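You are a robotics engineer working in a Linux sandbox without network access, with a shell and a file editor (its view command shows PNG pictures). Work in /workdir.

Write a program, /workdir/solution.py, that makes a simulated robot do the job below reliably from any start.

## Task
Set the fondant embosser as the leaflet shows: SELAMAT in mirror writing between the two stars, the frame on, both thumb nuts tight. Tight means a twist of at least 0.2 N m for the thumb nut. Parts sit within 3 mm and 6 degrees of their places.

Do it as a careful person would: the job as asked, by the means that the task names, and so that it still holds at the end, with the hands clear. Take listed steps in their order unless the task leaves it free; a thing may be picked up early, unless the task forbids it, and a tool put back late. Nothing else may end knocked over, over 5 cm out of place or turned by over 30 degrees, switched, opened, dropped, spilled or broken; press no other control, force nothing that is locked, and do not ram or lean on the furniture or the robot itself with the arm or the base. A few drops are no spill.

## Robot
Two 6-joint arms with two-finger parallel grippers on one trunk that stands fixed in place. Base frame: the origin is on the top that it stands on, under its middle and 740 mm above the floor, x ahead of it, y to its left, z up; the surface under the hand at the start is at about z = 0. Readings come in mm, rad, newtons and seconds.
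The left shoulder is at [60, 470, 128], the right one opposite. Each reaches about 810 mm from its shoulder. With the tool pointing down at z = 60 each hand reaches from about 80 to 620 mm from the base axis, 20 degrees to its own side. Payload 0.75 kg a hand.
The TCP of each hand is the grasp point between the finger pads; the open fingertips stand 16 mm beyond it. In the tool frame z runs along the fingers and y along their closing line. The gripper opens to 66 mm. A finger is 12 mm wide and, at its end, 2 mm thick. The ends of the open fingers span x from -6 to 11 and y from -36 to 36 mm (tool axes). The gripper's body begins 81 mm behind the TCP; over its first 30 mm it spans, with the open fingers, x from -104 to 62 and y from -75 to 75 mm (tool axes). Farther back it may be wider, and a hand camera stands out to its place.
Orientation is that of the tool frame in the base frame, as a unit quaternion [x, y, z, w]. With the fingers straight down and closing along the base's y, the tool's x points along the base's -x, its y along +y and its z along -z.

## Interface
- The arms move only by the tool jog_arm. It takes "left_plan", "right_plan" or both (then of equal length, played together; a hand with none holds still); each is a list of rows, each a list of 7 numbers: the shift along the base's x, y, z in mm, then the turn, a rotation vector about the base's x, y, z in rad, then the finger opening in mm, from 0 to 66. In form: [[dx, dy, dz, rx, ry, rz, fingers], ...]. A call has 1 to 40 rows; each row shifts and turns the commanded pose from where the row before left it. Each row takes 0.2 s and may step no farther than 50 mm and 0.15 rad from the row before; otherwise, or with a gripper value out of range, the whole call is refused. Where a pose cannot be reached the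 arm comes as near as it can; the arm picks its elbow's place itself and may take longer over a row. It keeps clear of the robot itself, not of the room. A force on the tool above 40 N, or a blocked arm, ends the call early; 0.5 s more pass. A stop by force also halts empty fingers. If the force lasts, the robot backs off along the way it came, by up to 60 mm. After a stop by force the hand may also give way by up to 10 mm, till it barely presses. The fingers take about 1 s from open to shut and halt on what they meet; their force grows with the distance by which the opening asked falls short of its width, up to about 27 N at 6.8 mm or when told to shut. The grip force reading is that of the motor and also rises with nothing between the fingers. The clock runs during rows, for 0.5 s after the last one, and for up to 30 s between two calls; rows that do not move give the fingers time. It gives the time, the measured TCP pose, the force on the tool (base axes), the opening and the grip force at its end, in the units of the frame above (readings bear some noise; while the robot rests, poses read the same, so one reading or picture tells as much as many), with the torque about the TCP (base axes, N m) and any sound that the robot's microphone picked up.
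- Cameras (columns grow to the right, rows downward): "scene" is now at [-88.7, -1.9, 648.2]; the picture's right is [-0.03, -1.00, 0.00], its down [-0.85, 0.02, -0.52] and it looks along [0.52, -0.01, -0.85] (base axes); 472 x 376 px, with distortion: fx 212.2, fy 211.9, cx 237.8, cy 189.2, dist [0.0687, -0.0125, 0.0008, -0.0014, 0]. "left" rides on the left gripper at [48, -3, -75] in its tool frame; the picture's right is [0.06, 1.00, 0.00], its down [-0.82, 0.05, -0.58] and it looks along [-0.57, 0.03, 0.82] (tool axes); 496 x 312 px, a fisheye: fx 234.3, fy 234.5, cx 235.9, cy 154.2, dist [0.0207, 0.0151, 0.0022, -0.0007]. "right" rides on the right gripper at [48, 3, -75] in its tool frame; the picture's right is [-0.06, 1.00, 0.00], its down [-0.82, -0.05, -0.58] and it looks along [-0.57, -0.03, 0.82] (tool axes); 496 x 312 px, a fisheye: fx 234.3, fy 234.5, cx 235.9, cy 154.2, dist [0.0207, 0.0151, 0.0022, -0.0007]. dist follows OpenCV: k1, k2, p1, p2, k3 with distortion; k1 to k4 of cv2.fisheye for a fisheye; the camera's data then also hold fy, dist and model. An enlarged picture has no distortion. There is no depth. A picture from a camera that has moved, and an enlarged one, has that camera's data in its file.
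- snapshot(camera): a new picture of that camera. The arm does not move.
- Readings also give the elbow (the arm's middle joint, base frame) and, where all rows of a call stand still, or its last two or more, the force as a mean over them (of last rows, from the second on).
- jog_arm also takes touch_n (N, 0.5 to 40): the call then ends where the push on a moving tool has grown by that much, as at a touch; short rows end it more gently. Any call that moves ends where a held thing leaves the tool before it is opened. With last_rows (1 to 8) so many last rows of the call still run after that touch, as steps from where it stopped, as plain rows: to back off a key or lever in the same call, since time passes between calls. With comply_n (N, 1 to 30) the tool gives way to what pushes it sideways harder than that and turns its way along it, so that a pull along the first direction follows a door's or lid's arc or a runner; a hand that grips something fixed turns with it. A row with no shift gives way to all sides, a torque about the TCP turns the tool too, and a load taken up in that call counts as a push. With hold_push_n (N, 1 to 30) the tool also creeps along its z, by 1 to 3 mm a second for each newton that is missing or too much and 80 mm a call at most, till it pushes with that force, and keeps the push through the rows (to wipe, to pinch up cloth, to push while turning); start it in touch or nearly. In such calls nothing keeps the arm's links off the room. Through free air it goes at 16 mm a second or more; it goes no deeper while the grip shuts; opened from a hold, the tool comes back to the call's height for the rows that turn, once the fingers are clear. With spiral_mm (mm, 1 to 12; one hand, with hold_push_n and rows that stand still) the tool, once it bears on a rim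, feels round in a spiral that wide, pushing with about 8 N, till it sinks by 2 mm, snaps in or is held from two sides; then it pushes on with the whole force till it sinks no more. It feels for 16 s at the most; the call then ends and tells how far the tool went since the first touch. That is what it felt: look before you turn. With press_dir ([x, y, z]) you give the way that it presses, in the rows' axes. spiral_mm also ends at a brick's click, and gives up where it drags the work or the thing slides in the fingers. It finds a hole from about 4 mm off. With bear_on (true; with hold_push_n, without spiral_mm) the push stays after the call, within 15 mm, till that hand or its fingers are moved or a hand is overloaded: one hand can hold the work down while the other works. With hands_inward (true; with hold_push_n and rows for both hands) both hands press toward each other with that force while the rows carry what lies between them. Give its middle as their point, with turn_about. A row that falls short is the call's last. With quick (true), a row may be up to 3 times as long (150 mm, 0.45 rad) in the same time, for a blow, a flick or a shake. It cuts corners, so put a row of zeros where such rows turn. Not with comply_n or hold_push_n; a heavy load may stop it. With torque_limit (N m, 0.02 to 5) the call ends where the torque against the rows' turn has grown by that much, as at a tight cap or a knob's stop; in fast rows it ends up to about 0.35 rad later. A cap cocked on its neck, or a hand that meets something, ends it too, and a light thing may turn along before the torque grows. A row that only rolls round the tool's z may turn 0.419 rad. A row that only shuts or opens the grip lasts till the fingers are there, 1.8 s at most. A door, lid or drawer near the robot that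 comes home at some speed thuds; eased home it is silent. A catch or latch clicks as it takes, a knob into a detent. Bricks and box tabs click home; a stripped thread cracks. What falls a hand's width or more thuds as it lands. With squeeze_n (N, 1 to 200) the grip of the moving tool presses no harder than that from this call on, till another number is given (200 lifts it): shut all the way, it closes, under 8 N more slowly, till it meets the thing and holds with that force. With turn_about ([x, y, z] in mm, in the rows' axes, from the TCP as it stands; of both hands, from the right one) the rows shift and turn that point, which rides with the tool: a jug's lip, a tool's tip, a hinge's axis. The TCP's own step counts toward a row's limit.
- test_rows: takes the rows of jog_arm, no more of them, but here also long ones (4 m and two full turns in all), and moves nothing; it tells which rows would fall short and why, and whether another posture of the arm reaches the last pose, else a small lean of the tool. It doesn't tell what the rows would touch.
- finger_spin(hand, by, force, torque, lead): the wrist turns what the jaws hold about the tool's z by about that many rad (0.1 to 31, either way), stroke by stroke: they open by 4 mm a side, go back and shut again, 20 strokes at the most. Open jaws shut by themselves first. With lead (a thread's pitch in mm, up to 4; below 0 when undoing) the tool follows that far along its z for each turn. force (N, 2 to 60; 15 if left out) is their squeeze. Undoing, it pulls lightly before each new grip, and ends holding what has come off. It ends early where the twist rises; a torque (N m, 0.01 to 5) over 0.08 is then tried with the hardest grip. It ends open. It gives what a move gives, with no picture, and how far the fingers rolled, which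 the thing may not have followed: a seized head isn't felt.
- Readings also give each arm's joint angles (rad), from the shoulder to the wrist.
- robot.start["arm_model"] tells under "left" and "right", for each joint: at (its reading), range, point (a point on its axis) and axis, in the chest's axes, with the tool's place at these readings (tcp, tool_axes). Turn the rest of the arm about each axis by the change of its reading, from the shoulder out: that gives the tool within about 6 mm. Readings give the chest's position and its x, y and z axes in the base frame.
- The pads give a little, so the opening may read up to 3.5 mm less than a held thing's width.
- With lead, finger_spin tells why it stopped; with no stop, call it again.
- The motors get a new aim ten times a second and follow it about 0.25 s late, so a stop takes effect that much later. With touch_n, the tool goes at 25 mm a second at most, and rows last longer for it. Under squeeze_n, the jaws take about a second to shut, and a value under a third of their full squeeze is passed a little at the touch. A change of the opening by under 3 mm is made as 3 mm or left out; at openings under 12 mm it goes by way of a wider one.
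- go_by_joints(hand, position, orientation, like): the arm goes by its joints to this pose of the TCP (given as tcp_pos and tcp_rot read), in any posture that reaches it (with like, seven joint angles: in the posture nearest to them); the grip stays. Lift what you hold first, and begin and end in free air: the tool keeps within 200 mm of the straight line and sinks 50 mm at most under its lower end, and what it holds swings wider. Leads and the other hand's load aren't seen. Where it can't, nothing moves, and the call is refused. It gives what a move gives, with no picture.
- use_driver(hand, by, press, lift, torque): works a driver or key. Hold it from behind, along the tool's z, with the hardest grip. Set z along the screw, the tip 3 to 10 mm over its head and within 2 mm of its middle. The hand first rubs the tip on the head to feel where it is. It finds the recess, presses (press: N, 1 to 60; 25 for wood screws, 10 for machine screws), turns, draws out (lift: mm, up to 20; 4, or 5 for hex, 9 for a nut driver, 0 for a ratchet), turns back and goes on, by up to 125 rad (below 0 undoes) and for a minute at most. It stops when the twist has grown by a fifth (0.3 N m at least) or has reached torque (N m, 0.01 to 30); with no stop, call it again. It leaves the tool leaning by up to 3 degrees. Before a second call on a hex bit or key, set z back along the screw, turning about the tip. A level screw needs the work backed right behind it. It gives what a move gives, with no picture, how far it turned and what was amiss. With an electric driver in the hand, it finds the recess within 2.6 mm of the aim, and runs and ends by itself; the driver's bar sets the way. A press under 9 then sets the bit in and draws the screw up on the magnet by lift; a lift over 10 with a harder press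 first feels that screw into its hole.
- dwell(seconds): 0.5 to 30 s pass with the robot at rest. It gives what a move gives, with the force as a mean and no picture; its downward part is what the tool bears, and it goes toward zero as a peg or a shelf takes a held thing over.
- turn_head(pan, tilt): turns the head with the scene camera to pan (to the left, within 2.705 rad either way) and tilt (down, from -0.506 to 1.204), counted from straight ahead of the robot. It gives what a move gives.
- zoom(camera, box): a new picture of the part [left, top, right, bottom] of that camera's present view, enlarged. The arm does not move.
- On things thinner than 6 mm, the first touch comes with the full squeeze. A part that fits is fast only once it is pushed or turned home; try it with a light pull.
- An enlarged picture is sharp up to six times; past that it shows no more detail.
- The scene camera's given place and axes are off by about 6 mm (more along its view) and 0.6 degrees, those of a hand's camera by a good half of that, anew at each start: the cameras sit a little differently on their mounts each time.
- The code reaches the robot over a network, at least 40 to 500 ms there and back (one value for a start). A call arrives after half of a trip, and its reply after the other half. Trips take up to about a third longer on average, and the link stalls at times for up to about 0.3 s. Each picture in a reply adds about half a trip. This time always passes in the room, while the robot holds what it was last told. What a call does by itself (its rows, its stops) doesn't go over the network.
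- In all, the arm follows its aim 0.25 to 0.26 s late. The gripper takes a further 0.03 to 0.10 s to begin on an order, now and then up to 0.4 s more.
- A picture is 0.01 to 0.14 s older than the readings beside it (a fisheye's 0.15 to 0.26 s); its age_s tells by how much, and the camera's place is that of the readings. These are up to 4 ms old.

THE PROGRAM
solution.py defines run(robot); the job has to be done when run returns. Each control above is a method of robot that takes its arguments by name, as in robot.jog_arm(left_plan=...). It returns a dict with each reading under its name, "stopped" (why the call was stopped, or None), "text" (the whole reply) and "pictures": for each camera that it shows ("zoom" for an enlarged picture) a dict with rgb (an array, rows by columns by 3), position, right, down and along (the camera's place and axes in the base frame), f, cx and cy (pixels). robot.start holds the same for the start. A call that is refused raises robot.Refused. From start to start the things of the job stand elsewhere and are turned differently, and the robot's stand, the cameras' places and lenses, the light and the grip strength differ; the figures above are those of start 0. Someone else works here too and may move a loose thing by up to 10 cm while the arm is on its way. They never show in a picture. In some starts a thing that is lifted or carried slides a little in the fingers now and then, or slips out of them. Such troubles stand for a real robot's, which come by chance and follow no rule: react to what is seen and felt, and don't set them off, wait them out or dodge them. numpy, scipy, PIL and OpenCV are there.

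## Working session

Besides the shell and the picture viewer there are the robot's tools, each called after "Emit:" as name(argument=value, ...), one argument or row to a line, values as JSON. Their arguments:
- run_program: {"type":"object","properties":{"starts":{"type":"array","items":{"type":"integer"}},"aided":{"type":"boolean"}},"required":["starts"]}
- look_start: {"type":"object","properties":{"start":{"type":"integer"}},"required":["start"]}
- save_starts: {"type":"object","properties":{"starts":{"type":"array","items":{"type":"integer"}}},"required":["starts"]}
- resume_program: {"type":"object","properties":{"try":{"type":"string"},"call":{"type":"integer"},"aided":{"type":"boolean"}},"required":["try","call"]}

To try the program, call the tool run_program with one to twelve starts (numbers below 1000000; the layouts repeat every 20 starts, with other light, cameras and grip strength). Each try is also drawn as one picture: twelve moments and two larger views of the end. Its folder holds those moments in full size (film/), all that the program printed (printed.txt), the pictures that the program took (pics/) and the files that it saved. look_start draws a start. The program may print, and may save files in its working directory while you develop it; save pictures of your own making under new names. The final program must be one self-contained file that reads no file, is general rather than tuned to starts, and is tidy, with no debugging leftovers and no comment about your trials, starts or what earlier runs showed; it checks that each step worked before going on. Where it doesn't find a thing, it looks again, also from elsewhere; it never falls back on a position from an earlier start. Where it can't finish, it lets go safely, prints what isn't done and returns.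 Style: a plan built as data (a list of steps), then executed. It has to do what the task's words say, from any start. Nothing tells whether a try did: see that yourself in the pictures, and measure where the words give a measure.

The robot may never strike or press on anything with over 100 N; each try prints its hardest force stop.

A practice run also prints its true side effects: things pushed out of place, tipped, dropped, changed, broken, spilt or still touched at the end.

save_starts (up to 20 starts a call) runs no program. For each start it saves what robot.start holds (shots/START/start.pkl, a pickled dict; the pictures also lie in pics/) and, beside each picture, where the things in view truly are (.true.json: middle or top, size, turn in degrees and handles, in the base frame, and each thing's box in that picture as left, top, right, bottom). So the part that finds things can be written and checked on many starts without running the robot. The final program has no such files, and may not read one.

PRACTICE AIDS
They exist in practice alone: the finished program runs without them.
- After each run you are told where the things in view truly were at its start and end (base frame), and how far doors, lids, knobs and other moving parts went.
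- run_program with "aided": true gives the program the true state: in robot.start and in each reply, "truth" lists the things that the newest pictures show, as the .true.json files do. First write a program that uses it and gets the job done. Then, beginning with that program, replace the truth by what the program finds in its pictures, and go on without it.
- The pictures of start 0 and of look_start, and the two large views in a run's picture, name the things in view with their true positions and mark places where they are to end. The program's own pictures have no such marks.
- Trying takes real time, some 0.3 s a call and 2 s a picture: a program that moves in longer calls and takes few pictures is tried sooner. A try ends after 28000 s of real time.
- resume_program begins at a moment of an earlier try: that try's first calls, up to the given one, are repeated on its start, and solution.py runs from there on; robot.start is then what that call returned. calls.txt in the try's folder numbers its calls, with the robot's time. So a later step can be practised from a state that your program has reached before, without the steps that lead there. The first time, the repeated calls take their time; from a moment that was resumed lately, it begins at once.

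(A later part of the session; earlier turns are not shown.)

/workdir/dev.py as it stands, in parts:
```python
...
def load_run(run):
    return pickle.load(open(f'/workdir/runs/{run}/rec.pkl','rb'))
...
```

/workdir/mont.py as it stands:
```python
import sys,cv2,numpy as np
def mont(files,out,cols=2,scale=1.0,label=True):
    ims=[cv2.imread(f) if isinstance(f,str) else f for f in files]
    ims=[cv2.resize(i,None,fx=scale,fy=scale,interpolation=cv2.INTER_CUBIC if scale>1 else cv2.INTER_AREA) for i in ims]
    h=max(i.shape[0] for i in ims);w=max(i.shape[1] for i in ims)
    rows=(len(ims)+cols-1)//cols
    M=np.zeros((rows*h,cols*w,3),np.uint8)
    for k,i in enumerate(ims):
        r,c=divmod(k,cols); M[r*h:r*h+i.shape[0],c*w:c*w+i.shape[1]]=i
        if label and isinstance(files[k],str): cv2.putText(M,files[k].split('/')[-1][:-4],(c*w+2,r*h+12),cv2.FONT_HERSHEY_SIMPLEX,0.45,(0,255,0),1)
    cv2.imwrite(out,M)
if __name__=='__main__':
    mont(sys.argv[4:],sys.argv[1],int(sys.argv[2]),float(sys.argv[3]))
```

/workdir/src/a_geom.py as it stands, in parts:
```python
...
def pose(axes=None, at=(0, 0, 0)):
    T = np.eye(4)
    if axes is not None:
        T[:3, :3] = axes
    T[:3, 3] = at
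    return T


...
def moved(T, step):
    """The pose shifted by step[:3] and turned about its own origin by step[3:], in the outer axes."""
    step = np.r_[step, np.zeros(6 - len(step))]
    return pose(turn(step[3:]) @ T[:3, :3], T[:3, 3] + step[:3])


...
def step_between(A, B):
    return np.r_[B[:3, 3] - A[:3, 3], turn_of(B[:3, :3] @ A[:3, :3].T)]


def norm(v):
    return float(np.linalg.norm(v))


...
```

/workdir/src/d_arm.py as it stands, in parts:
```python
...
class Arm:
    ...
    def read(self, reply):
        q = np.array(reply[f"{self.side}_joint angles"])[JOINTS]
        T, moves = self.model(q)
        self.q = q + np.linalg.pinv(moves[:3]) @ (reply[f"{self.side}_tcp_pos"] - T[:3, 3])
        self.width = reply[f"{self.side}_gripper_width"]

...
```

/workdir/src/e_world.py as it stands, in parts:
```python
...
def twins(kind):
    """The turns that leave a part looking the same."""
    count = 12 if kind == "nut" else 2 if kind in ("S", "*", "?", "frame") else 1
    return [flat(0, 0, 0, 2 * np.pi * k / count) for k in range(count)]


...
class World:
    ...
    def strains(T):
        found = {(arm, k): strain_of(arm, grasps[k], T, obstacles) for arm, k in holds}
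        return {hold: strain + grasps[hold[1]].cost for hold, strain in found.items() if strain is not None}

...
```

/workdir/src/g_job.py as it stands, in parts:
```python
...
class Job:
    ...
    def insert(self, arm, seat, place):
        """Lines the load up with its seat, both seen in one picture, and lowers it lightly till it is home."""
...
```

```bash
cd /workdir; cat src/e_world.py src/f_survey.py src/z_debug.py build.py dev.py
```

```text
# ---------------------------------------------------------------- what stands where

BOARD = ((-150, -420, 0), (150, 420, BOARD_TOP))
FRAME_REST = ((66, -124, BOARD_TOP), (134, 124, BOARD_TOP + 10))
RESTS = [((66, y - 5, BOARD_TOP), (134, y + 5, BOARD_TOP + 10)) for y in (-118, 118)]
TABLE = ((-2000, -2000, -50), (2000, 2000, 0))
TRUNK = [((-90, -30, 0), (30, 30, 700)), ((-60, -60, 0), (60, 60, 12))]

FRAME_LEVEL = POCKET_FLOOR + FOOT_TOP
NUT_LEVEL = FRAME_LEVEL + FRAME_TOP
SURE = spread(1.5, 1.5, 0.015, 0.02)

# A seat's pose is in the bed's axes. Above it lie the rim on which a part lands if it misses, the height from which
# it is lined up, and the height at which it may be let go. The slack is how well it has to be lined up.
Seat = collections.namedtuple("Seat", "name kind pose rim hover home slack")
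TILE_SEATS = [Seat(f"the {glyph} in pocket {k + 1}", glyph, flat(0, (4 - k) * PITCH, POCKET_FLOOR),
                   PLATE_TOP - POCKET_FLOOR, 27, 1.8, (0.4, 1.5, 0.02, 0.01)) for k, glyph in enumerate(ROW)]
FRAME_SEAT = Seat("the frame", "frame", flat(0, 0, FRAME_LEVEL), STUD_TOP - FRAME_LEVEL, 14, 4, (0.5, 1.5, 0.008, 0.003))
NUT_SEATS = [Seat(f"the {side} thumb nut", "nut", flat(0, y, NUT_LEVEL), STUD_TOP - NUT_LEVEL, 14,
                  STUD_TOP - NUT_LEVEL + 0.8, (0.4, 1.5, 0.015, 0.1)) for side, y in (("left", STUD_Y), ("right", -STUD_Y))]
SEATS = [*TILE_SEATS, FRAME_SEAT, *NUT_SEATS]


class Thing:
    """A tile (its kind is its glyph, or "?" while that can't be read), the frame or a nut."""

    def __init__(self, kind, T, doubt=SURE):
        self.kind, self.pose, self.doubt, self.shape = kind, T, doubt, SHAPES[kind]

    @property
    def blocks(self):
        return [(self.pose, box) for box in (self.shape.boxes if self.kind == "frame" else [self.shape.bounds])]


def twins(kind):
    """The turns that leave a part looking the same."""
    count = 12 if kind == "nut" else 2 if kind in ("S", "*", "?", "frame") else 1
    return [flat(0, 0, 0, 2 * np.pi * k / count) for k in range(count)]


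def offset_from(goal, thing):
    """The step from the goal to the thing, leaving out turns that make no difference."""
    step = min((step_between(goal @ twin, thing.pose) for twin in twins(thing.kind)), key=lambda s: norm(s[3:]))
    return step * (1, 1, 1, 1, 1, thing.kind != "nut")


class World:
    def __init__(self):
        self.bed = self.board = self.leaflet = None
        self.things = []

    def level(self, x, y):
        """The height of what lies under this place."""
        return BOARD_TOP * (box_gap(apply(inv(self.board), (x, y, 1)), BOARD) < 0)

    def at_seat(self, seat):
        """The part that sits in the seat, if it is the right one. A nut may be anywhere on its stud."""
        for thing in (thing for thing in self.things if thing.kind == seat.kind):
            off = offset_from(self.bed @ seat.pose, thing)
            if norm(off[:2]) < 2.5 and off[2] < (seat.rim + 2 if seat.kind == "nut" else 2.2) and norm(off[3:]) < 0.09:
                return thing
        return None

    def seated(self):
        return [thing for thing in map(self.at_seat, SEATS) if thing is not None]

    def next_part(self, seat):
        """The part to be moved next for this seat, and whether it is to go into it."""
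        seated, goal = self.seated(), self.bed @ seat.pose
        loose = sorted((t for t in self.things if t not in seated), key=lambda t: norm(t.pose[:3, 3] - goal[:3, 3]))
        astray = [t for t in loose if box_gap(apply(inv(self.bed), t.pose[:3, 3]) * (1, 1, 0), SHAPES["bed"].bounds) < 5]
        choice = astray + [t for t in loose if t.kind == seat.kind] + [t for t in loose if t.kind == "?"]
        if not choice:
            raise Trouble("the part is nowhere to be seen")
        return choice[0], choice[0].kind == seat.kind

    def fallen(self, thing):
        """The pose of a thing that has fallen back onto its lowest face."""
        T = thing.pose
        axis = np.abs(T[2, :3]).argmax()
        up = T[:3, axis] * np.sign(T[2, axis])
        T = moved(T, np.r_[0, 0, 0, np.cross(up, Z)])
        return raised(T, self.level(*T[:2, 3]) - apply(T, corners(thing.shape.bounds))[:, 2].min())

    def place_aside(self, thing, arm):
        if thing.kind == "frame":
            return apply(self.board, np.mean(FRAME_REST, 0)) + 5 * Z
        return self.free_spots(thing, [arm])[-1]

    def covers(self, thing):
        """What may hide a part of the thing."""
        return self.blocks(thing) + [(self.bed, box) for box in SHAPES["bed"].boxes[1:]]

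    def blocks(self, *but):
        return [block for thing in self.things if thing not in but for block in thing.blocks]

    def obstacles(self, but=None):
        studs = [((-4, y - 4, 0), (4, y + 4, STUD_TOP)) for y in (-STUD_Y, STUD_Y)]
        fixed = [(np.eye(4), box) for box in [TABLE, *TRUNK]] + [(self.board, box) for box in [BOARD, *RESTS]]
        fixed += [(self.bed, box) for box in [SHAPES["bed"].bounds, *studs]]
        return fixed + ([self.leaflet] if self.leaflet else []) + self.blocks(but)

    def free_spots(self, but, arms):
        """Level places with room round them: two that both arms reach well, and one near each arm."""
        grid = np.array([(x, y, self.level(x, y) + 6) for x in range(120, 440, 10) for y in range(-300, 301, 10)])
        blocks = [(np.eye(4), TRUNK[1]), (self.board, FRAME_REST), (self.bed, SHAPES["bed"].bounds), *self.blocks(but)]
        room = np.min([box_gap(apply(inv(T), grid), box) for T, box in blocks], 0)
        rim = np.abs(apply(inv(self.board), grid)[:, :2]) - BOARD[1][:2]
        comfort = np.minimum(np.minimum(room, np.abs(rim.max(1)) + 6), 42) - 8 * (grid[:, 2] < BOARD_TOP)
        reach = [np.linalg.norm(grid[:, :2] - arm.pivots[0][:2], axis=1) for arm in arms]
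        strains = [np.maximum(np.max(reach, 0) - 500, 0) / 4] * 2 + [np.abs(r - 380) / 10 for r in reach]
        spots = []
        for strain in strains:
            best = np.argmax(comfort - strain)
            if comfort[best] > 20:
                spots.append(grid[best] - 6 * Z)
            comfort[np.linalg.norm(grid - grid[best], axis=1) < 35] = 0
        return spots


# ---------------------------------------------------------------- how to hold a part, and by which way to bring it

Grasp = collections.namedtuple("Grasp", "pose width cost")
Leg = collections.namedtuple("Leg", "arm grasp end last")

DOWN = np.diag([-1.0, 1, -1])
HAND = np.array(list(itertools.product((-104, -50, 0, 62), (-75, -38, 0, 38, 75), (-81, -111, -150))), float)
SPARE_OPENING, CLEAR_HEIGHT = 12, 90


def grasps_of(kind):
    """Each grasp leans about the closing line; its pose is the tool's in the part's axes."""
    def grasp(yaw, lean, height, beyond, aside, width, cost):
        hand = pose(turn(yaw * Z) @ turn(np.radians(lean) * Y) @ DOWN, height * Z)
        return Grasp(hand @ pose(at=(-aside, 0, beyond - 16)), width, cost)

    ends = (np.pi / 2, -np.pi / 2)
    if kind == "frame":
        return [grasp(yaw, lean, 4.5, 2.7, 3.5, 52, abs(lean) / 8) for yaw in ends for lean in range(-18, 19, 6)]
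    if kind == "nut":
        return [grasp(k * np.pi / 6, 0, 14, 6.5, 0, 27, 0) for k in range(12)]
    leans = [s * lean for lean in (25, 40, 50, 65, 90, 115, 140, 165) for s in (-1, 1)]
    return ([grasp(yaw, lean, 14, 6, 2.5, 26, abs(lean) / 8) for yaw in ends for lean in (0, -10, 10)]
            + [grasp(yaw, lean, 15, 4.5, 3, 26, 1) for yaw in ends for lean in leans]
            + [grasp(yaw, lean, 12, 4.5, 3, 20, 3) for yaw in (0, np.pi) for lean in [0] + leans])


def gap_to(obstacles, points):
    return min(box_gap(apply(inv(T), points), box).min() for T, box in obstacles)


def aloft(tool):
    """The pose straight above, at which the hand and its load clear all that lies on the table."""
    return raised(tool, max(25, CLEAR_HEIGHT - tool[2, 3], 75 - apply(tool, HAND)[:, 2].min()))


def way_out(tool):
    """The steepest direction in which the open fingers leave what lies between them."""
    return unit(Z - tool[2, 1] * tool[:3, 1])


def strain_of(arm, grasp, T, obstacles):
    """How awkward it is to hold a part in this pose; None if the arm can't."""
    tool = T @ grasp.pose
    tilt = np.arccos(np.clip(-tool[2, 2], -1, 1))
    if tilt > 0.9 or norm((tool[:3, 3] - 200 * tool[:3, 2] - arm.pivots[0])[:2]) > 620:
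        return None
    hand = gap_to(obstacles, apply(tool, HAND))
    q = arm.joints_for(tool) if hand > 10 else None
    above = None if q is None else arm.joints_for(aloft(tool), q)
    if above is None:
        return None
    elbow, wrist = np.minimum(q, above)[[ELBOW, WRIST]]
    if elbow < 0.55 or wrist < 0.35 or min(arm.leeway(q), arm.leeway(above)) < 0.15:
        return None
    fingers = np.vstack(finger_points(grasp.width) + finger_points(grasp.width + SPARE_OPENING))
    fingers = apply(tool, fingers)
    gap = gap_to(obstacles, np.vstack([fingers + out * way_out(tool) for out in (0, 10, 20)]))
    if gap < -0.5:
        return None
    return (2 * tilt + max(0, 3 - gap) + max(0, 35 - hand) / 8 + 8 * max(0, 0.85 - elbow) + 4 * max(0, 0.6 - wrist)
            + 3 * max(0, abs(q[ROLL]) - 2.5))


def rests_of(kind, spots):
    """The poses in which a part may be put down on the way: upright or, for a tile, on one of its sides."""
    stances = [np.eye(4)] + [pose(turn(s * np.pi / 2 * X), (0, 12 * s, 10)) for s in (-1, 1) if kind in TILES]
    return [flat(*spot, k * np.pi / 4) @ stance for stance in stances for spot in spots for k in range(8)]


def tipped(rest, grasp, kind, angle):
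    """The rest pose tipped about the closing line, onto an edge from which the part falls back by itself."""
    T = moved(rest, np.r_[0, 0, 0, angle * (rest @ grasp.pose)[:3, 1]])
    bounds = corners(SHAPES[kind].bounds)
    return raised(T, apply(rest, bounds)[:, 2].min() - apply(T, bounds)[:, 2].min())


def first_leg(world, arms, thing, goal):
    """The first leg of the easiest way that takes the thing to the goal, or with no goal, to stand upright."""
    obstacles, grasps = world.obstacles(thing), grasps_of(thing.kind)
    holds = [(arm, k) for arm in arms for k in range(len(grasps))]
    rests = rests_of(thing.kind, world.free_spots(thing, arms)) if thing.kind != "frame" else []

    def strains(T):
        found = {(arm, k): strain_of(arm, grasps[k], T, obstacles) for arm, k in holds}
        return {hold: strain + grasps[hold[1]].cost for hold, strain in found.items() if strain is not None}

    @functools.cache
    def putting(hold, index):
        arm, grasp, rest = hold[0], grasps[hold[1]], rests[index]
        upright = rest[2, 2] > 0.9 and grasp.width == 26
        angles = (0, -0.2, 0.2, -0.36, 0.36) if upright and grasp.pose[2, 2] > -0.9 else (0,)
        ends = [(tipped(rest, grasp, thing.kind, angle), 4 * abs(angle)) for angle in angles]
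        found = [(strain_of(arm, grasp, end, obstacles), extra, end) for end, extra in ends]
        return min(((s + extra, end) for s, extra, end in found if s is not None), key=lambda f: f[0], default=None)

    taking = functools.cache(lambda index: strains(rests[index]))
    finishes = []
    for end in [] if goal is None else [goal @ twin for twin in twins(thing.kind)]:
        finishes += [(hold, strain, end) for hold, strain in strains(end).items() if grasps[hold[1]].pose[2, 2] < -0.95
                     and grasps[hold[1]].width > 20]
    reached, ways = {hold: (strain, None) for hold, strain in strains(thing.pose).items()}, []
    for _ in range(4):
        ways += [(reached[hold][0] + strain, reached[hold][1] or Leg(hold[0], grasps[hold[1]], end, True))
                 for hold, strain, end in finishes if hold in reached]
        if ways:
            return min(ways, key=lambda way: way[0])[1]
        further = dict(reached)
        for index, rest in enumerate(rests):
            puts = [(hold, cost, leg, putting(hold, index)) for hold, (cost, leg) in reached.items()]
            puts = [(cost + put[0] + 10, leg or Leg(hold[0], grasps[hold[1]], put[1], False))
                    for hold, cost, leg, put in puts if put]
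            if puts:
                cost, leg = min(puts, key=lambda put: put[0])
                if goal is None and rest[2, 2] > 0.9:
                    ways.append((cost, leg))
                for hold, strain in taking(index).items():
                    if hold not in further or cost + strain < further[hold][0]:
                        further[hold] = cost + strain, leg
        reached = further
    raise Trouble("no hand can bring the part")
class Surveyor:
    def __init__(self, robot, world): self.robot, self.world = robot, world
    def survey(self):
        self.robot.snapshot(camera='scene'); w=self.world; w.things=[]
        for t in self.robot.truth+self.robot.first_truth[-3:]:
            n=t['name']; c=t['centre']; yaw=np.radians(t['yaw']+90)
            if 'bed' in n: w.bed=flat(c[0],c[1],14,yaw)
            if 'board' in n: w.board=flat(c[0],c[1],0,yaw)
            if 'leaflet' in n: w.leaflet=(flat(c[0],c[1],0,yaw)@pose(turn(0.35*Y),(-97,0,0)),((0,-210,0),(100,210,285)))
            if 'frame' in n: w.things.append(Thing('frame',flat(c[0],c[1],c[2]-4,yaw)))
            if 'nut' in n: w.things.append(Thing('nut',flat(c[0],c[1],c[2]-10,0)))
            if 'tile' in n and t['tilt']<3: w.things.append(Thing({'star tile':'*'}.get(n,n[7].upper()),flat(c[0],c[1],c[2]-12,yaw)))
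import pickle, time
np.set_printoptions(precision=2, suppress=True, linewidth=170)
REC, NOTES = [], open("notes.txt", "w")
def note(*a):
    print(*[np.round(x, 2) if isinstance(x, float) else np.r_[x[:3], np.degrees(x[3:])] if isinstance(x, np.ndarray) and x.shape == (6,) else x for x in a], file=NOTES, flush=True)
def record(*a):
    REC.append(copy.deepcopy(a))
def dump():
    pickle.dump(REC, open("rec.pkl", "wb"))
class Spy:
    def __init__(s, r): s.r = r; s.start = r.start; s.Refused = r.Refused; s.n = 0; s.pics = 0; s.truth = s.first_truth = r.start.get("truth"); s.time = 0
    def patch(s):
        s.start = dict(s.start); s.start["pictures"] = dict(s.start.get("pictures") or {})
        for c in ("left", "right", "scene"):
            if c not in s.start["pictures"]: s.start["pictures"][c] = s.snapshot(camera=c)["pictures"][c]
        if STATIC: s.first_truth = STATIC
    def __getattr__(s, name):
        def call(**kw):
            r = getattr(s.r, name)(**kw); s.n += 1; s.time = r.get("time", s.time)
            if r.get("pictures"): s.pics += 1
            if r.get("truth"): s.truth = r["truth"]
            if r.get("stopped"): note("STOPPED", s.n, name, r["stopped"])
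            if name not in ("jog_arm", "zoom"): note("CALL", s.n, name, kw, r["text"][:600].split("time")[0])
            record("call", s.n, name, kw, {k: v for k, v in r.items() if k != "pictures"})
            return r
        return call
_fit = View.fit
def _spied(self, shape, expected, cov, tries=4):
    f = _fit(self, shape, expected, cov, tries)
    name = next((k for k, v in SHAPES.items() if v is shape), "other")
    record("fit", SPY[0].n, name, self.camera, cv2.imencode(".png", self.covered)[1], expected, cov, tuple(f), self.blocks)
    return f
View.fit = _spied
SPY = []
MAXCALLS = 900
_run = run
def run(robot):
    SPY.append(Spy(robot)); t = time.process_time(); SPY[0].patch()
    try:
        _run(SPY[0])
    finally:
        dump(); print("calls", SPY[0].n, "pictures", SPY[0].pics, "cpu", round(time.process_time() - t))
import glob,sys
# python3 build.py dev|final [extra files replacing the job]
mode=sys.argv[1]; extra=sys.argv[2:]
parts=[f for f in sorted(glob.glob('/workdir/src/[a-y]_*.py'))]+extra
if mode=='dev': parts.append('/workdir/src/z_debug.py')
s='\n\n\n'.join(open(f).read().strip('\n') for f in parts)+'\n'
import os,json
if mode=='dev': s+='STATIC = %r\n'%(json.load(open('/workdir/shots/%s/pics/000_scene.true.json'%os.environ['S']))['things'][-3:] if 'S' in os.environ else None)
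if mode=='final': s=''.join(l for l in s.splitlines(True) if not l.rstrip().endswith('# DBG'))
open('/workdir/solution.py','w').write(s); compile(s,'solution.py','exec'); print(len(s.splitlines()),'lines')
import glob,pickle,json,time,sys
for f in sorted(glob.glob('/workdir/src/[a-y]_*.py')): exec(compile(open(f).read(),f,'exec'))
from mont import mont
np.set_printoptions(precision=2,suppress=True,linewidth=170)
def draw(v,shape,T,im=None,col=(0,255,0)):
    im=v.rgb[...,::-1].copy() if im is None else im
    for u in v.edges_of(shape,T)[0]: cv2.circle(im,(int(round(u[0]*16)),int(round(u[1]*16))),12,col,-1,cv2.LINE_AA,4)
    return im
import os
def load_run(run):
    return pickle.load(open(f'/workdir/runs/{run}/rec.pkl','rb'))
@functools.cache
def _pics(run):
    ns=[e[1] for e in load_run(run) if e[0]=='call' and e[2]=='zoom']
    fs=sorted(glob.glob(f'/workdir/runs/{run}/pics/*_zoom.png'),key=lambda f:int(os.path.basename(f).split('_')[0]))
    return dict(zip(ns,fs))
def pic_of(run,n):
    f=_pics(run)[n]; p=json.load(open(f[:-4]+'.json')); p['rgb']=cv2.imread(f)[...,::-1].copy(); return p
def view_of(run,e):
    """e: a 'fit' entry"""
    p=pic_of(run,e[1]); v=View(p,e[3]); v.covered=cv2.imdecode(e[4],0); v.blocks=e[8]; return v
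def big(v,items,box=None,k=3):
    im=cv2.resize(v.rgb[...,::-1],None,fx=k,fy=k,interpolation=cv2.INTER_CUBIC)
    for (shape,T,col) in items:
        for u in v.edges_of(shape,T)[0]: cv2.circle(im,(int(round(((u[0]+.5)*k-.5)*16)),int(round(((u[1]+.5)*k-.5)*16))),18,col,-1,cv2.LINE_AA,4)
    return im if box is None else im[box[1]*k:box[3]*k,box[0]*k:box[2]*k]
```

```bash
cd /workdir; cat src/g_job.py
```

```text
# ---------------------------------------------------------------- the job

HANDS_FREE, FIRST_LOOK = ("free_hands", "both hands"), ("survey", "the parts")
PLAN = [
    HANDS_FREE,
    FIRST_LOOK,
    ("calibrate", "left"),
    ("calibrate", "right"),
    *[("seat", seat) for seat in TILE_SEATS],
    ("survey", "the row of tiles"),
    ("seat", FRAME_SEAT),
    *[(verb, seat) for seat in NUT_SEATS for verb in ("seat", "tighten")],
    ("survey", "the finished embosser"),
]
TRIES = 3
THREAD, TWIST = 1.0, 0.35


def name_of(step):
    return f"{step[0]} {getattr(step[1], 'name', step[1])}"


class Job:
    def __init__(self, robot):
        self.arms = {side: Arm(robot, side) for side in ("left", "right")}
        self.world = World()
        self.surveyor = Surveyor(robot, self.world)
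        self.out, self.finished = list(self.arms.values()), set()
        self.load = self.grip = None

    def open_steps(self):
        """A part counts as seated only for as long as it is seen to be."""
        return [step for step in PLAN if (self.world.at_seat(step[1]) is None if step[0] == "seat"
                                          else name_of(step) not in self.finished)]

    def do(self, step):
        note("STEP", name_of(step), SPY[0].n, SPY[0].time)  # DBG
        try:
            getattr(self, step[0])(step[1])
            self.finished.add(name_of(step))
        except Trouble as trouble:
            print(f"{name_of(step)}: {trouble}")
            note("TROUBLE", trouble)  # DBG
            self.finished -= {name_of(HANDS_FREE), name_of(FIRST_LOOK)}

    # the steps of the plan

    def free_hands(self, _):
        """Sets down whatever is still held, and parks the arms."""
        for arm in self.out:
            if self.load is not None and arm.opening == 0 and arm.width > 12:
                self.set_aside(arm)
        self.load = None
        self.park()

    def survey(self, _):
        self.park()
        self.surveyor.survey()

    def calibrate(self, side):
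        """Shows the hand's camera its own fingertips, and the bed from three sides."""
        arm, way = self.arms[side], 1 if side == "left" else -1
        self.park(but=arm)
        arm.opening, found = 38.0, False
        for x, y, z, yaw in ((0, 120, 190, -way), (-60, 90, 140, 0), (0, 70, 110, way), (-20, 150, 120, -way)):
            arm.goto(self.world.bed @ flat(x, way * y, z, yaw * np.pi / 2) @ pose(DOWN))
            view = arm.look()
            if not found:
                found, view = arm.find_fingertips(view), None
            if found:
                self.see_bed(arm, view or arm.look())
        if not found:
            raise Trouble("the camera doesn't show the fingertips")

    def seat(self, seat):
        """Takes the part one leg nearer to its seat. A part that is in the way or can't be read is stood up first."""
        world = self.world
        thing, fits = world.next_part(seat)
        goal = world.bed @ seat.pose
        start = raised(goal, seat.rim) if seat.kind == "nut" else goal
        leg = first_leg(world, self.arms.values(), thing, start if fits else None)
        note("leg", thing.kind, leg.arm.side, leg.last, thing.pose[:3, 3], "tilt", np.degrees(tilt_of(thing.pose)), leg.end[:3, 3], "lean", np.degrees(np.arccos(-leg.grasp.pose[2, 2])), leg.grasp.width)  # DBG
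        if not self.pick(leg.arm, thing, leg.grasp):
            return
        if not leg.last:
            self.put_down(leg.arm, leg.end)
            return
        self.insert(leg.arm, seat, seat.pose @ inv(start) @ leg.end)
        if seat.kind == "nut":
            self.spin(leg.arm, 12)
        else:
            self.let_go(leg.arm)
        self.load = None
        self.see_on_bed(leg.arm, thing, spread(1.5, 2.5, 0.02, 0.02))
        note("  SEATED", offset_from(goal, thing))  # DBG

    def tighten(self, seat):
        nut, arm = self.world.at_seat(seat), self.out[0]
        for _ in range(7):
            reply = self.spin(arm, 25)
            self.see_on_bed(arm, nut, spread(1, 4, 0.01, 0.001))
            off = offset_from(self.world.bed @ seat.pose, nut)
            note("  NUT", off, [t["centre"] for t in SPY[0].truth or [] if "nut" in t["name"]])  # DBG
            if off[2] < 1.5 and "twist" in reply["text"]:
                break

    def spin(self, arm, angle):
        reply = arm.order("finger_spin", hand=arm.side, by=angle, force=15, torque=TWIST, lead=THREAD)
        note("  spin", reply["text"][:900], arm.tool[:3, 3], arm.width, arm.q)  # DBG
        arm.opening = arm.width
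        return reply

    # looking with a hand

    def see_bed(self, arm, view):
        """The bed's pose as this hand has it; the sight also mends what is known of the arm's fault."""
        bed, tiles = self.world.bed, [self.world.at_seat(seat) for seat in TILE_SEATS]
        shape, blocks = ("set bed", self.world.blocks(*tiles)) if all(tiles) else ("bed", self.world.blocks())
        fit = view.behind(blocks, arm.fingers()).fit(SHAPES[shape], bed, arm.doubt(bed[:3, 3]), 2 if arm.sights else 10)
        note("  bed", SPY[0].n, fit.share, step_between(arm.tool, bed @ inv(fit.pose) @ arm.tool))  # DBG
        if fit.share < 0.6:
            raise Trouble("the bed is not where it was")
        seen = inv(arm.tool) @ fit.pose
        arm.learn(fit, bed)
        return arm.tool @ seen

    def see(self, arm, thing, cov, view=None):
        """Mends the thing's pose from a picture of the hand's camera."""
        if view is None:
            view = arm.look(apply(thing.pose, corners(np.add(thing.shape.bounds, [[-20], [20]]))))
        fit = view.behind(self.world.covers(thing), arm.fingers()).fit(thing.shape, thing.pose, cov)
        note("  see", thing.kind, SPY[0].n, fit.share, step_between(thing.pose, fit.pose))  # DBG
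        if fit.share < 0.58:
            raise Trouble("the part is not where it was")
        thing.pose = fit.pose

    def see_on_bed(self, arm, thing, cov):
        """Measures the thing against the bed, both in one picture."""
        view = arm.look()
        self.see(arm, thing, cov, view)
        thing.pose = self.world.bed @ inv(self.see_bed(arm, view)) @ thing.pose

    def see_load(self, arm):
        """Measures how the load sits in the fingers, and gives the picture."""
        view = arm.look()
        self.load.pose = arm.tool @ self.grip
        self.see(arm, self.load, spread(2.5, 2.5, 0.07, 0.02), view)
        self.grip = inv(arm.tool) @ self.load.pose
        return view

    # moving

    def park(self, but=None):
        for arm in self.out:
            if arm is not but:
                self.travel(arm, flat(300, np.sign(arm.pivots[0][1]) * 390, 300) @ pose(DOWN), 66)
        self.out = [but] if but else []

    def travel(self, arm, end, opening=None):
        """Goes up, across and down to the pose. The fingers change only up there, and the hand turns only away from
        the leaflet and the trunk."""
        if arm.tool[2, 3] < CLEAR_HEIGHT - 10:
            arm.goto(moved(arm.tool, 20 * way_out(arm.tool)), aloft(arm.tool))
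        if opening is not None:
            arm.opening = float(opening)
        high = [arm.tool, end if end[2, 3] >= CLEAR_HEIGHT else aloft(end)]
        inner = [moved(T, (np.clip(T[0, 3], 200, 420) - T[0, 3],)) for T in high]
        stops = high[:1]
        for T in (*inner, high[1], end):
            if T is end or norm(step_between(stops[-1], T)) > 3 and arm.joints_for(T) is not None:
                stops.append(T)
        arm.goto(*stops[1:])

    def pick(self, arm, thing, grasp):
        """Looks at the thing from above and from close by, then grips it, unless it lies otherwise than planned."""
        self.park(but=arm)
        planned = thing.pose
        self.travel(arm, aloft(planned @ grasp.pose), grasp.width + SPARE_OPENING)
        self.see(arm, thing, thing.doubt + arm.doubt(planned[:3, 3]))
        thing.doubt = SURE
        if norm(step_between(planned, thing.pose)[3:]) > 0.15 or thing in self.world.seated():
            return False
        tool = thing.pose @ grasp.pose
        arm.goto(moved(tool, 26 * way_out(tool)), stride=25)
        self.see(arm, thing, SURE)
        tool = thing.pose @ grasp.pose
        arm.settle(moved(tool, 22 * way_out(tool)), np.eye(4), (1.2, 3, 0.025, 0.025), tries=3)
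        arm.goto(moved(tool, 1.5 * way_out(tool)), stride=10)
        arm.settle(tool, np.eye(4), (1.3, 1.0, 0.02, 0.03), tries=4)
        self.spare = arm.opening
        arm.grip(0)
        note("  width", arm.width)  # DBG
        if not -4.5 < arm.width - grasp.width < 2:
            arm.grip(self.spare)
            raise Trouble("the fingers missed the part")
        self.load, self.grip = thing, inv(arm.tool) @ thing.pose
        self.grip[1, 3] = inv(grasp.pose)[1, 3]
        return True

    def let_go(self, arm):
        self.load.pose = arm.tool @ self.grip
        arm.grip(self.spare)
        self.load = None

    def put_down(self, arm, end):
        thing = self.load
        self.travel(arm, raised(end, 18) @ inv(self.grip))
        self.see_load(arm)
        arm.goto(raised(end, 4) @ inv(self.grip), stride=10)
        arm.settle(end, self.grip, (2.5, 1.5, 0.03, 0.06), above=3, tries=3)
        arm.lower((arm.tool @ self.grip)[2, 3] - end[2, 3] + 2)
        self.let_go(arm)
        thing.pose = self.world.fallen(thing)
        arm.goto(moved(arm.tool, 20 * way_out(arm.tool)), aloft(arm.tool), stride=25)
        self.see(arm, thing, spread(3, 1.5, 0.01, 0.05))

    def set_aside(self, arm):
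        """Lowers the load onto a free place, as it hangs, and lets go."""
        spot = self.world.place_aside(self.load, arm)
        T = arm.tool @ self.grip
        T = moved(T, spot - (T[0, 3], T[1, 3], apply(T, corners(self.load.shape.bounds))[:, 2].min()))
        self.travel(arm, raised(T, 10) @ inv(self.grip))
        arm.lower(12)
        self.let_go(arm)

    def insert(self, arm, seat, place):
        """Lines the load up with its seat, both seen in one picture, and lowers it lightly till it is home."""
        foot = corners(self.load.shape.bounds)[::2]
        self.travel(arm, raised(self.world.bed @ place, seat.rim + seat.hover) @ inv(self.grip))
        for nudge in itertools.islice(itertools.cycle((0, 1.5, 0, -1.5)), 14):
            goal = self.see_bed(arm, self.see_load(arm)) @ place
            held = arm.tool @ self.grip
            height, highest = held[2, 3] - goal[2, 3], apply(inv(goal) @ held, foot)[:, 2].max()
            note("  OFF", step_between(goal, held), highest)  # DBG
            if height < seat.home:
                return
            if height > seat.rim + 10:
                arm.goto(raised(goal, seat.rim + 5) @ inv(self.grip), stride=10)
            elif highest > seat.rim - 0.5:
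                if height < seat.rim + 2:
                    arm.lower(height - seat.rim - 4)
                arm.settle(raised(goal, seat.rim), self.grip, seat.slack, above=4, tries=6)
                arm.lower((arm.tool @ self.grip)[2, 3] - goal[2, 3] - seat.rim + 5)
            elif height > 5:
                arm.goto(goal @ flat(nudge, 0, -1) @ inv(self.grip), stride=5, free=False)
            else:
                arm.lower(height + 2)
        raise Trouble("the part doesn't go home")


def run(robot):
    job, tries = Job(robot), collections.Counter()
    while steps := job.open_steps():
        tries[name_of(steps[0])] += 1
        if tries[name_of(steps[0])] > (3 * TRIES if steps[0] in PLAN[:2] else TRIES) or SPY[0].n > MAXCALLS:
            job.do(HANDS_FREE)
            print("Not done:", "; ".join(name_of(step) for step in job.open_steps()))
            return
        job.do(steps[0])
    print("The embosser is set.")
```

```bash
cd /workdir; ls runs | tail -12; cat runs/018_start2/notes.txt | cut -c1-260 | head -60; ls runs/018_start2 runs/018_start2/film; tail -30 runs/018_start2/calls.txt | cut -c1-200
```

```text
011_start0
011_start2
012_start0
012_start2
013_start1
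013_start4
014_start1
015_start1
015_start2
016_start2
017_start2
018_start2
CALL 1 snapshot {'camera': 'left'} taken
CALL 2 snapshot {'camera': 'right'} taken
STEP free_hands both hands 2 0
STEP survey the parts 4 523.1
CALL 5 snapshot {'camera': 'scene'} taken
STEP calibrate left 5 523.1
tips left 0.86 [-1.8   2.54 -0.85 -0.01  0.04  0.01]
  bed 8 0.74 [ 1.5  -0.47  1.95  0.59 -1.61 -0.05]
  bed 10 0.76 [ 0.02 -0.18 -1.31  0.29  0.39  0.03]
  bed 12 0.73 [-0.4   0.71 -0.67 -0.33  0.21  0.01]
  bed 15 0.71 [-0.96  0.73 -1.22 -0.1  -0.12 -0.03]
STEP calibrate right 15 550.8
tips right 0.86 [ 3.77  1.06 -4.41  0.02 -0.02  0.1 ]
  bed 19 0.79 [ 0.04  7.37  0.62 -0.36 -2.96  0.76]
  bed 21 0.79 [-0.79  0.58 -0.6   0.14 -0.06 -0.09]
  bed 23 0.78 [-0.72 -1.26 -0.79  0.11 -0.43 -0.08]
  bed 26 0.79 [-0.93 -0.96 -0.14  0.09  0.01  0.03]
STEP survey the row of tiles 26 584.1
CALL 28 snapshot {'camera': 'scene'} taken
STEP seat the frame 28 589.8
leg frame left True [425.  15.  24.] tilt 0.0 [305.  15.  31.] lean 6.0 52
  see frame 30 0.75 [ 0.67 -0.    1.45 -0.09  0.14 -0.11]
  see frame 32 0.71 [ 0.35  0.25 -0.19 -0.05 -0.13  0.04]
  settle 1 0.36 [ 0.01  0.06  1.76 -0.37 -0.4   0.2 ]
  settle 3 0.52 [ 0.02  0.51 -0.56 -0.38 -0.1  -0.01]
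  width 51.1
STOPPED 40 jog_arm stopped in row 16 (left hand): the held thing left the tool; the commanded pose is now the measured one
TROUBLE the left arm stopped: stopped in row 16 (left hand): the held thing left the tool; the commanded pose is now the measured one
STEP free_hands both hands 40 615.6
STEP survey the parts 41 620.6
CALL 42 snapshot {'camera': 'scene'} taken
STEP seat the frame 42 620.6
leg frame left True [372.  13.  38.] tilt 0.0 [305.  15.  31.] lean 0.0 52
  see frame 44 0.41 [-0.94 -0.05 -3.02 -0.72  2.43 -1.24]
TROUBLE the part is not where it was
STEP free_hands both hands 44 626.3
STEP survey the parts 45 631.8
CALL 46 snapshot {'camera': 'scene'} taken
STEP seat the frame 46 631.8
leg frame left True [372.  13.  38.] tilt 0.0 [305.  15.  31.] lean 0.0 52
  see frame 48 0.46 [-2.84 -1.09 -2.65 -0.7   3.46 -1.34]
TROUBLE the part is not where it was
STEP free_hands both hands 48 637.5
STEP survey the parts 49 643.0
CALL 50 snapshot {'camera': 'scene'} taken
STEP free_hands both hands 50 643.0
runs/018_start2:
calls.txt
film
film.png
notes.txt
pics
printed.txt
rec.pkl
solution.py

runs/018_start2/film:
00_519s.png
01_519s.png
02_523s.png
03_523s.png
04_551s.png
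05_583s.png
06_590s.png
07_621s.png
08_632s.png
09_632s.png
10_643s.png
11_643s.png
272 568.2 s zoom
273 573.7 s jog_arm
274 573.9 s zoom
275 583.0 s jog_arm
276 584.1 s jog_arm
277 584.3 s zoom
278 589.8 s jog_arm
279 590.0 s snapshot
280 596.3 s jog_arm
281 596.5 s zoom
282 598.3 s jog_arm
283 598.5 s zoom
284 600.6 s jog_arm
285 602.3 s jog_arm
286 604.0 s jog_arm
287 605.8 s jog_arm
288 607.5 s jog_arm
289 609.8 s jog_arm
290 611.3 s jog_arm
291 615.6 s jog_arm
292 620.6 s jog_arm
293 620.8 s snapshot
294 626.3 s jog_arm
295 626.5 s zoom
296 631.8 s jog_arm
297 632.0 s snapshot
298 637.5 s jog_arm
299 637.7 s zoom
300 643.0 s jog_arm
301 643.2 s snapshot
```

```bash
cd /workdir; cat > tmp/v1.py <<'E'
from dev import *
R=load_run('018_start2')
for e in R:
    if e[0]=='call' and 36<=e[1]<=41:
        print(e[1],e[2]); 
        if e[1]==40:
            for i,r in enumerate(e[3]['left_plan']): print('   ',i+1,np.round(r,3))
        r=e[4]; print('  ->',r['left_tcp_pos'],r['left_tcp_rot'],r['left_gripper_width'],r['left_finger_force'],r['left_contact_force'])
E
python3 -c "import sys; sys.path.insert(0,'/workdir'); exec(open('/workdir/tmp/v1.py').read())"
```

```text
36 jog_arm
  -> [423.9, 19.3, 41.3] [0.707, -0.705, 0.032, 0.043] 65.8 0.1 [-0.9, 0.7, -2.9]
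37 jog_arm
  -> [424.8, 19.9, 42.5] [0.707, -0.705, 0.032, 0.043] 65.8 0.1 [2.3, -3.6, -2.7]
38 jog_arm
  -> [424.8, 19.8, 42.9] [0.707, -0.705, 0.032, 0.042] 51.1 33.7 [5.9, -5.9, 0.3]
39 jog_arm
  -> [425.3, 19.4, 92.0] [-0.706, 0.706, -0.032, -0.043] 51.1 32.5 [-0.1, 0.9, -3.2]
40 jog_arm
    1 [-9.16 -0.95 -0.86  0.01  0.   -0.01  0.  ]
    2 [-0.36 -0.03  0.04  0.   -0.   -0.01  0.  ]
    3 [-1.68  0.61 -0.01  0.01 -0.   -0.03  0.  ]
    4 [-1.79 -0.13  0.21  0.   -0.01 -0.05  0.  ]
    5 [-2.48 -0.18  0.29  0.01 -0.01 -0.07  0.  ]
    6 [-3.13 -0.22  0.37  0.01 -0.01 -0.08  0.  ]
    7 [-3.75 -0.26  0.44  0.01 -0.01 -0.1   0.  ]
    8 [-4.32 -0.29  0.5   0.01 -0.01 -0.12  0.  ]
    9 [-4.84 -0.31  0.56  0.01 -0.01 -0.13  0.  ]
    10 [-5.3  -0.33  0.62  0.01 -0.01 -0.14  0.  ]
    11 [-2.85 -0.17  0.33  0.01 -0.01 -0.08  0.  ]
    12 [-2.85 -0.17  0.33  0.01 -0.01 -0.08  0.  ]
    13 [-3.01 -0.17  0.35  0.01 -0.01 -0.08  0.  ]
    14 [-3.01 -0.17  0.35  0.01 -0.01 -0.08  0.  ]
    15 [-3.13 -0.17  0.37  0.01 -0.01 -0.08  0.  ]
    16 [-3.13 -0.17  0.37  0.01 -0.01 -0.08  0.  ]
    17 [-3.21 -0.17  0.38  0.01 -0.01 -0.09  0.  ]
    18 [-3.21 -0.17  0.38  0.01 -0.01 -0.09  0.  ]
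    19 [-3.25 -0.18  0.39  0.01 -0.   -0.09  0.  ]
    20 [-3.25 -0.18  0.39  0.01 -0.   -0.09  0.  ]
    21 [-3.25 -0.18  0.39  0.01 -0.   -0.09  0.  ]
    22 [-3.25 -0.18  0.39  0.01 -0.   -0.09  0.  ]
    23 [-3.2  -0.18  0.39  0.01 -0.   -0.09  0.  ]
    24 [-3.2  -0.18  0.39  0.01 -0.   -0.09  0.  ]
    25 [-3.12 -0.18  0.39  0.01 -0.   -0.08  0.  ]
    26 [-3.12 -0.18  0.39  0.01 -0.   -0.08  0.  ]
    27 [-3.   -0.18  0.38  0.01 -0.   -0.08  0.  ]
    28 [-3.   -0.18  0.38  0.01 -0.   -0.08  0.  ]
    29 [-2.83 -0.17  0.37  0.01  0.   -0.08  0.  ]
    30 [-2.83 -0.17  0.37  0.01  0.   -0.08  0.  ]
    31 [-5.28 -0.33  0.69  0.01  0.   -0.14  0.  ]
    32 [-4.82 -0.3   0.64  0.01  0.   -0.13  0.  ]
    33 [-4.31 -0.28  0.58  0.01  0.   -0.12  0.  ]
    34 [-3.74 -0.24  0.51  0.01  0.   -0.1   0.  ]
    35 [-3.13 -0.2   0.43  0.01  0.   -0.09  0.  ]
    36 [-2.47 -0.16  0.34  0.    0.   -0.07  0.  ]
    37 [-1.79 -0.12  0.25  0.    0.   -0.05  0.  ]
    38 [-1.08 -0.07  0.15  0.    0.   -0.03  0.  ]
    39 [-0.36 -0.02  0.05  0.    0.   -0.01  0.  ]
    40 [  0.07  -0.14 -25.57   0.02   0.01   0.     0.  ]
  -> [375.8, 16.5, 102.5] [-0.198, 0.98, -0.013, -0.015] 0.0 18.0 [-4.6, 6.3, -2.2]
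41 jog_arm
  -> [300.2, 386.8, 312.1] [0.001, 1.0, -0.024, -0.003] 66.0 0.1 [0.0, -0.9, -2.9]
```

View /workdir/runs/018_start2/film/07_621s.png

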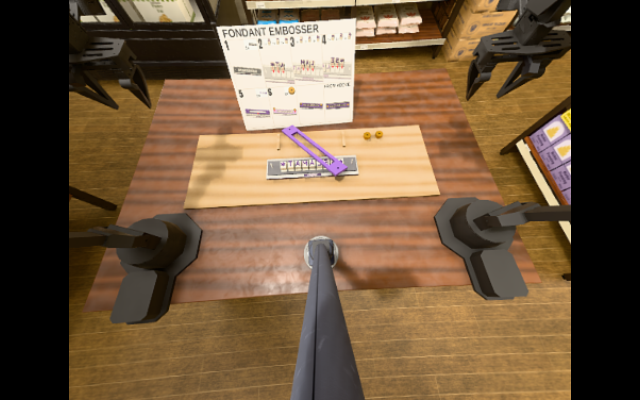

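```bash
cd /workdir; python3 - <<'E'
import re
p='src/e_world.py'; s=open(p).read()
s=s.replace("""    finishes = []
    for end in [] if goal is None else [goal @ twin for twin in twins(thing.kind)]:
        finishes += [(hold, strain, end) for hold, strain in strains(end).items() if grasps[hold[1]].pose[2, 2] < -0.95
                     and grasps[hold[1]].width > 20]
""","""    finishes = []
    for end in [] if goal is None else [goal @ twin for twin in twins(thing.kind)]:
        swing = norm(step_between(thing.pose, end)[3:]) * (10 if thing.kind == "frame" else 0.1)
        finishes += [(hold, strain + swing, end) for hold, strain in strains(end).items()
                     if grasps[hold[1]].pose[2, 2] < -0.95 and grasps[hold[1]].width > 20]
""")
open(p,'w').write(s)
p='src/g_job.py'; s=open(p).read()
s=s.replace("""        inner = [moved(T, (np.clip(T[0, 3], 200, 420) - T[0, 3],)) for T in high]""","""        farthest = 340 if self.load is not None and self.load.kind == "frame" else 420
        inner = [moved(T, (np.clip(T[0, 3], 200, farthest) - T[0, 3],)) for T in high]""")
open(p,'w').write(s)
E
S=2 python3 build.py dev
```

```text
1277 lines
```

Emit:
resume_program(
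  try="015_start2",
  call=251,
  aided=true,
)

```text
start 2: the program ran to its end; ended at 658 s after 72 calls; force stops 0; side effects: embosser frame is still touched; picture: runs/019_start2/film.png
truly, at the start (base frame, mm): star tile middle [207.0, 235.0, 26.0], turned -110.0 degrees; letter t tile middle [203.0, -130.0, 26.0], turned -67.0 degrees; letter a tile middle [345.0, 225.0, 26.0], turned -87.0 degrees; letter m tile middle [345.0, -195.0, 26.0], turned -93.0 degrees; letter a tile middle [177.0, 8.0, 26.0], turned -79.0 degrees; letter l tile middle [213.0, -279.0, 26.0], turned 128.0 degrees; letter e tile middle [401.0, 367.0, 26.0], turned 108.0 degrees; letter s tile middle [281.0, 374.0, 26.0], turned -116.0 degrees; star tile middle [449.0, -349.0, 26.0], turned 142.0 degrees; clamp frame middle [425.0, 15.0, 28.0], turned -90.0 degrees; thumb nut middle [425.0, -195.0, 24.0], turned 180.0 degrees; thumb nut middle [428.0, -240.0, 24.0], turned 3.0 degrees; embosser bed middle [305.0, 15.0, 34.0], turned -90.0 degrees; embosser work board middle [325.0, 15.0, 12.0], turned -90.0 degrees; fondant embosser leaflet middle [605.0, 60.0, 133.0], turned -87.0 degrees
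truly, at the end (base frame, mm): star tile middle [304.0, 114.0, 38.0], turned -91.0 degrees; letter t tile middle [304.0, 89.0, 38.0], turned -90.0 degrees; letter a tile middle [304.0, 15.0, 38.0], turned -91.0 degrees; letter m tile middle [304.0, 40.0, 38.0], turned -90.0 degrees; letter a tile middle [304.0, 64.0, 38.0], turned -90.0 degrees; letter l tile middle [304.0, -9.0, 38.0], turned -89.0 degrees; letter e tile middle [304.0, -34.0, 38.0], turned -90.0 degrees; letter s tile middle [305.0, -58.0, 38.0], turned -90.0 degrees; star tile middle [304.0, -83.0, 38.0], turned -90.0 degrees; clamp frame middle [301.0, 19.0, 77.0], turned -91.0 degrees; thumb nut middle [425.0, -195.0, 24.0], turned 180.0 degrees; thumb nut middle [428.0, -240.0, 24.0], turned 3.0 degrees; embosser bed middle [304.0, 16.0, 34.0], turned -90.0 degrees; embosser work board middle [325.0, 15.0, 12.0], turned -90.0 degrees; fondant embosser leaflet middle [605.0, 60.0, 133.0], turned -87.0 degrees
seat the frame: the part doesn't go home
free_hands both hands: the left arm can't reach its place
free_hands both hands: the left arm can't reach its place
free_hands both hands: the left arm can't reach its place
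free_hands both hands: the left arm can't reach its place
free_hands both hands: the left arm can't reach its place
free_hands both hands: the left arm can't reach its place
free_hands both hands: the left arm can't reach its place
free_hands both hands: the left arm can't reach its place
free_hands both hands: the left arm can't reach its place
Not done: free_hands both hands; survey the parts; seat the frame; seat the left thumb nut; tighten the left thumb nut; seat the right thumb nut; tighten the right thumb nut; survey the finished embosser
calls 72 pictures 30 cpu 10
```

```bash
cd /workdir; sed -n '19,100p' runs/019_start2/notes.txt | cut -c1-200; cat tmp/u3.py
```

```text
CALL 28 snapshot {'camera': 'scene'} taken
STEP seat the frame 28 589.4
leg frame left True [425.  15.  24.] tilt 0.0 [305.  15.  31.] lean 6.0 52
  see frame 30 0.74 [ 0.42 -0.22  1.45 -0.06  0.37 -0.09]
  see frame 32 0.72 [ 0.32  0.1  -0.11 -0.04 -0.46  0.02]
  settle 1 0.8 [-0.9  -0.22 -0.47 -0.09 -0.35 -0.07]
  settle 3 1.64 [-0.65  0.54 -2.63 -0.3   0.34 -0.33]
  width 51.1
  see frame 42 0.79 [-0.43  1.48  0.24 -0.03 -0.23  0.08]
  bed 42 0.69 [ 0.14 -0.22  0.53 -0.52  0.4   0.15]
  OFF [ 0.75  1.17 40.52 -0.5  -0.01  0.35] 41.88
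  see frame 44 0.78 [ 0.43  0.41 -0.24 -0.09  0.03 -0.  ]
  bed 44 0.68 [-0.38 -0.58  0.44 -0.46  0.39 -0.03]
  OFF [-1.81 -0.25 26.83 -0.38  0.03 -0.24] 27.89
  settle 2 0.91 [-0.19  0.86 -4.99  0.63  0.52  0.06]
  see frame 48 0.76 [-0.16  0.06 -0.17 -1.04  0.4   0.08]
  bed 48 0.71 [-0.23 -0.06 -0.57 -0.07  0.22  0.08]
  OFF [-0.21  0.73 16.73 -0.46  0.23  0.13] 18.07
  see frame 50 0.85 [-0.17  0.08  0.96 -3.26  0.65 -0.13]
  bed 50 0.71 [-0.07 -0.36  0.15 -0.19  0.25  0.05]
  OFF [ 0.77 -0.67  9.54 -3.87  0.4   0.18] 20.18
  see frame 52 0.84 [-0.18 -0.27  0.6  -2.7   0.6  -0.23]
  bed 52 0.71 [-0.12 -0.26  0.09 -0.18  0.23  0.07]
  OFF [ 0.36 -0.95  9.42 -3.71  0.26 -0.01] 19.58
  see frame 54 0.83 [-0.21 -0.09  0.15 -2.93  0.17 -0.12]
  bed 54 0.72 [-0.07 -0.22 -0.07 -0.12  0.26  0.06]
  OFF [ 0.19 -0.48  9.36 -3.7   0.19 -0.11] 19.45
  see frame 56 0.83 [ 0.38 -0.24  0.37 -3.11  0.22 -0.07]
  bed 56 0.72 [-0.16 -0.27 -0.03 -0.05  0.17  0.04]
  OFF [ 0.33 -0.57  9.39 -3.66  0.16 -0.05] 19.36
  see frame 58 0.83 [-0.22 -0.07 -0.03 -2.87  0.03 -0.21]
  bed 58 0.73 [-0.11 -0.23 -0.18  0.03  0.1   0.05]
  OFF [ 0.44 -0.47  9.27 -3.53  0.01  0.  ] 18.82
  see frame 60 0.83 [ 0.15 -0.16  0.23 -2.68  0.01 -0.11]
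  bed 60 0.72 [-0.05 -0.23  0.03  0.    0.07  0.08]
  OFF [ 0.47 -0.44  9.58 -3.58 -0.38  0.06] 19.43
  see frame 62 0.83 [-0.17 -0.42 -0.09 -2.82 -0.3  -0.08]
  bed 62 0.72 [ 0.17 -0.23  0.06 -0.01  0.05  0.09]
  OFF [ 0.59 -0.78  9.44 -3.53 -0.29  0.12] 19.11
  see frame 64 0.82 [ 0.17 -0.13  0.14 -2.81 -0.26 -0.1 ]
  bed 64 0.72 [-0.13 -0.11  0.02 -0.01  0.02  0.1 ]
  OFF [ 0.61 -0.48  9.41 -3.54 -0.6   0.14] 19.26
  see frame 66 0.84 [ 0.07 -0.28  0.02 -3.03 -0.18 -0.01]
  bed 66 0.7 [-0.08  0.1   0.13  0.02  0.02  0.11]
  OFF [ 0.66 -0.3   9.33 -3.52 -0.43  0.16] 19.05
  see frame 68 0.84 [ 0.   -0.18  0.1  -2.84  0.12 -0.1 ]
  bed 68 0.7 [-0.21 -0.19 -0.05  0.06 -0.01  0.06]
  OFF [ 0.45 -0.54  9.22 -3.47 -0.36  0.05] 18.77
  see frame 70 0.83 [-0.1  -0.1   0.26 -2.28 -0.19 -0.13]
  bed 70 0.69 [-0.29  0.18 -0.48  0.14 -0.02  0.04]
  OFF [ 0.12 -0.08  9.07 -3.35 -0.75 -0.06] 18.47
TROUBLE the part doesn't go home
STEP free_hands both hands 71 655.9
TROUBLE the left arm can't reach its place
STEP free_hands both hands 72 657.4
TROUBLE the left arm can't reach its place
STEP free_hands both hands 72 657.4
TROUBLE the left arm can't reach its place
STEP free_hands both hands 72 657.4
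TROUBLE the left arm can't reach its place
STEP free_hands both hands 72 657.4
TROUBLE the left arm can't reach its place
STEP free_hands both hands 72 657.4
TROUBLE the left arm can't reach its place
STEP free_hands both hands 72 657.4
TROUBLE the left arm can't reach its place
STEP free_hands both hands 72 657.4
TROUBLE the left arm can't reach its place
STEP free_hands both hands 72 657.4
TROUBLE the left arm can't reach its place
import sys; sys.path.insert(0,'/workdir')
from dev import *
# usage: run n1 n2 ... : overlay of all fits at those calls
run=sys.argv[1]; R=load_run(run); ims=[]
ns=[int(a) for a in sys.argv[2:]]
for n in ns:
    es=[e for e in R if e[0]=='fit' and e[1]==n]
    im=pic_of(run,n)['rgb'][...,::-1].copy()
    im=np.clip(255*(im/max(np.percentile(im,98),1))**0.75,0,255).astype(np.uint8)
    for e in es:
        if e[2] in SHAPES:
            v=view_of(run,e); im=draw(v,SHAPES[e[2]],e[7][0],im,(0,0,255) if "bed" in e[2] else (0,255,0))
    cv2.putText(im,str(n),(4,16),0,0.6,(0,255,255),2); ims.append(im)
mont(ims,'tmp/a.png',min(3,len(ims)),1)
```

```bash
cd /workdir; python3 tmp/u3.py 019_start2 48 50 58
```

```text
(no output)
```

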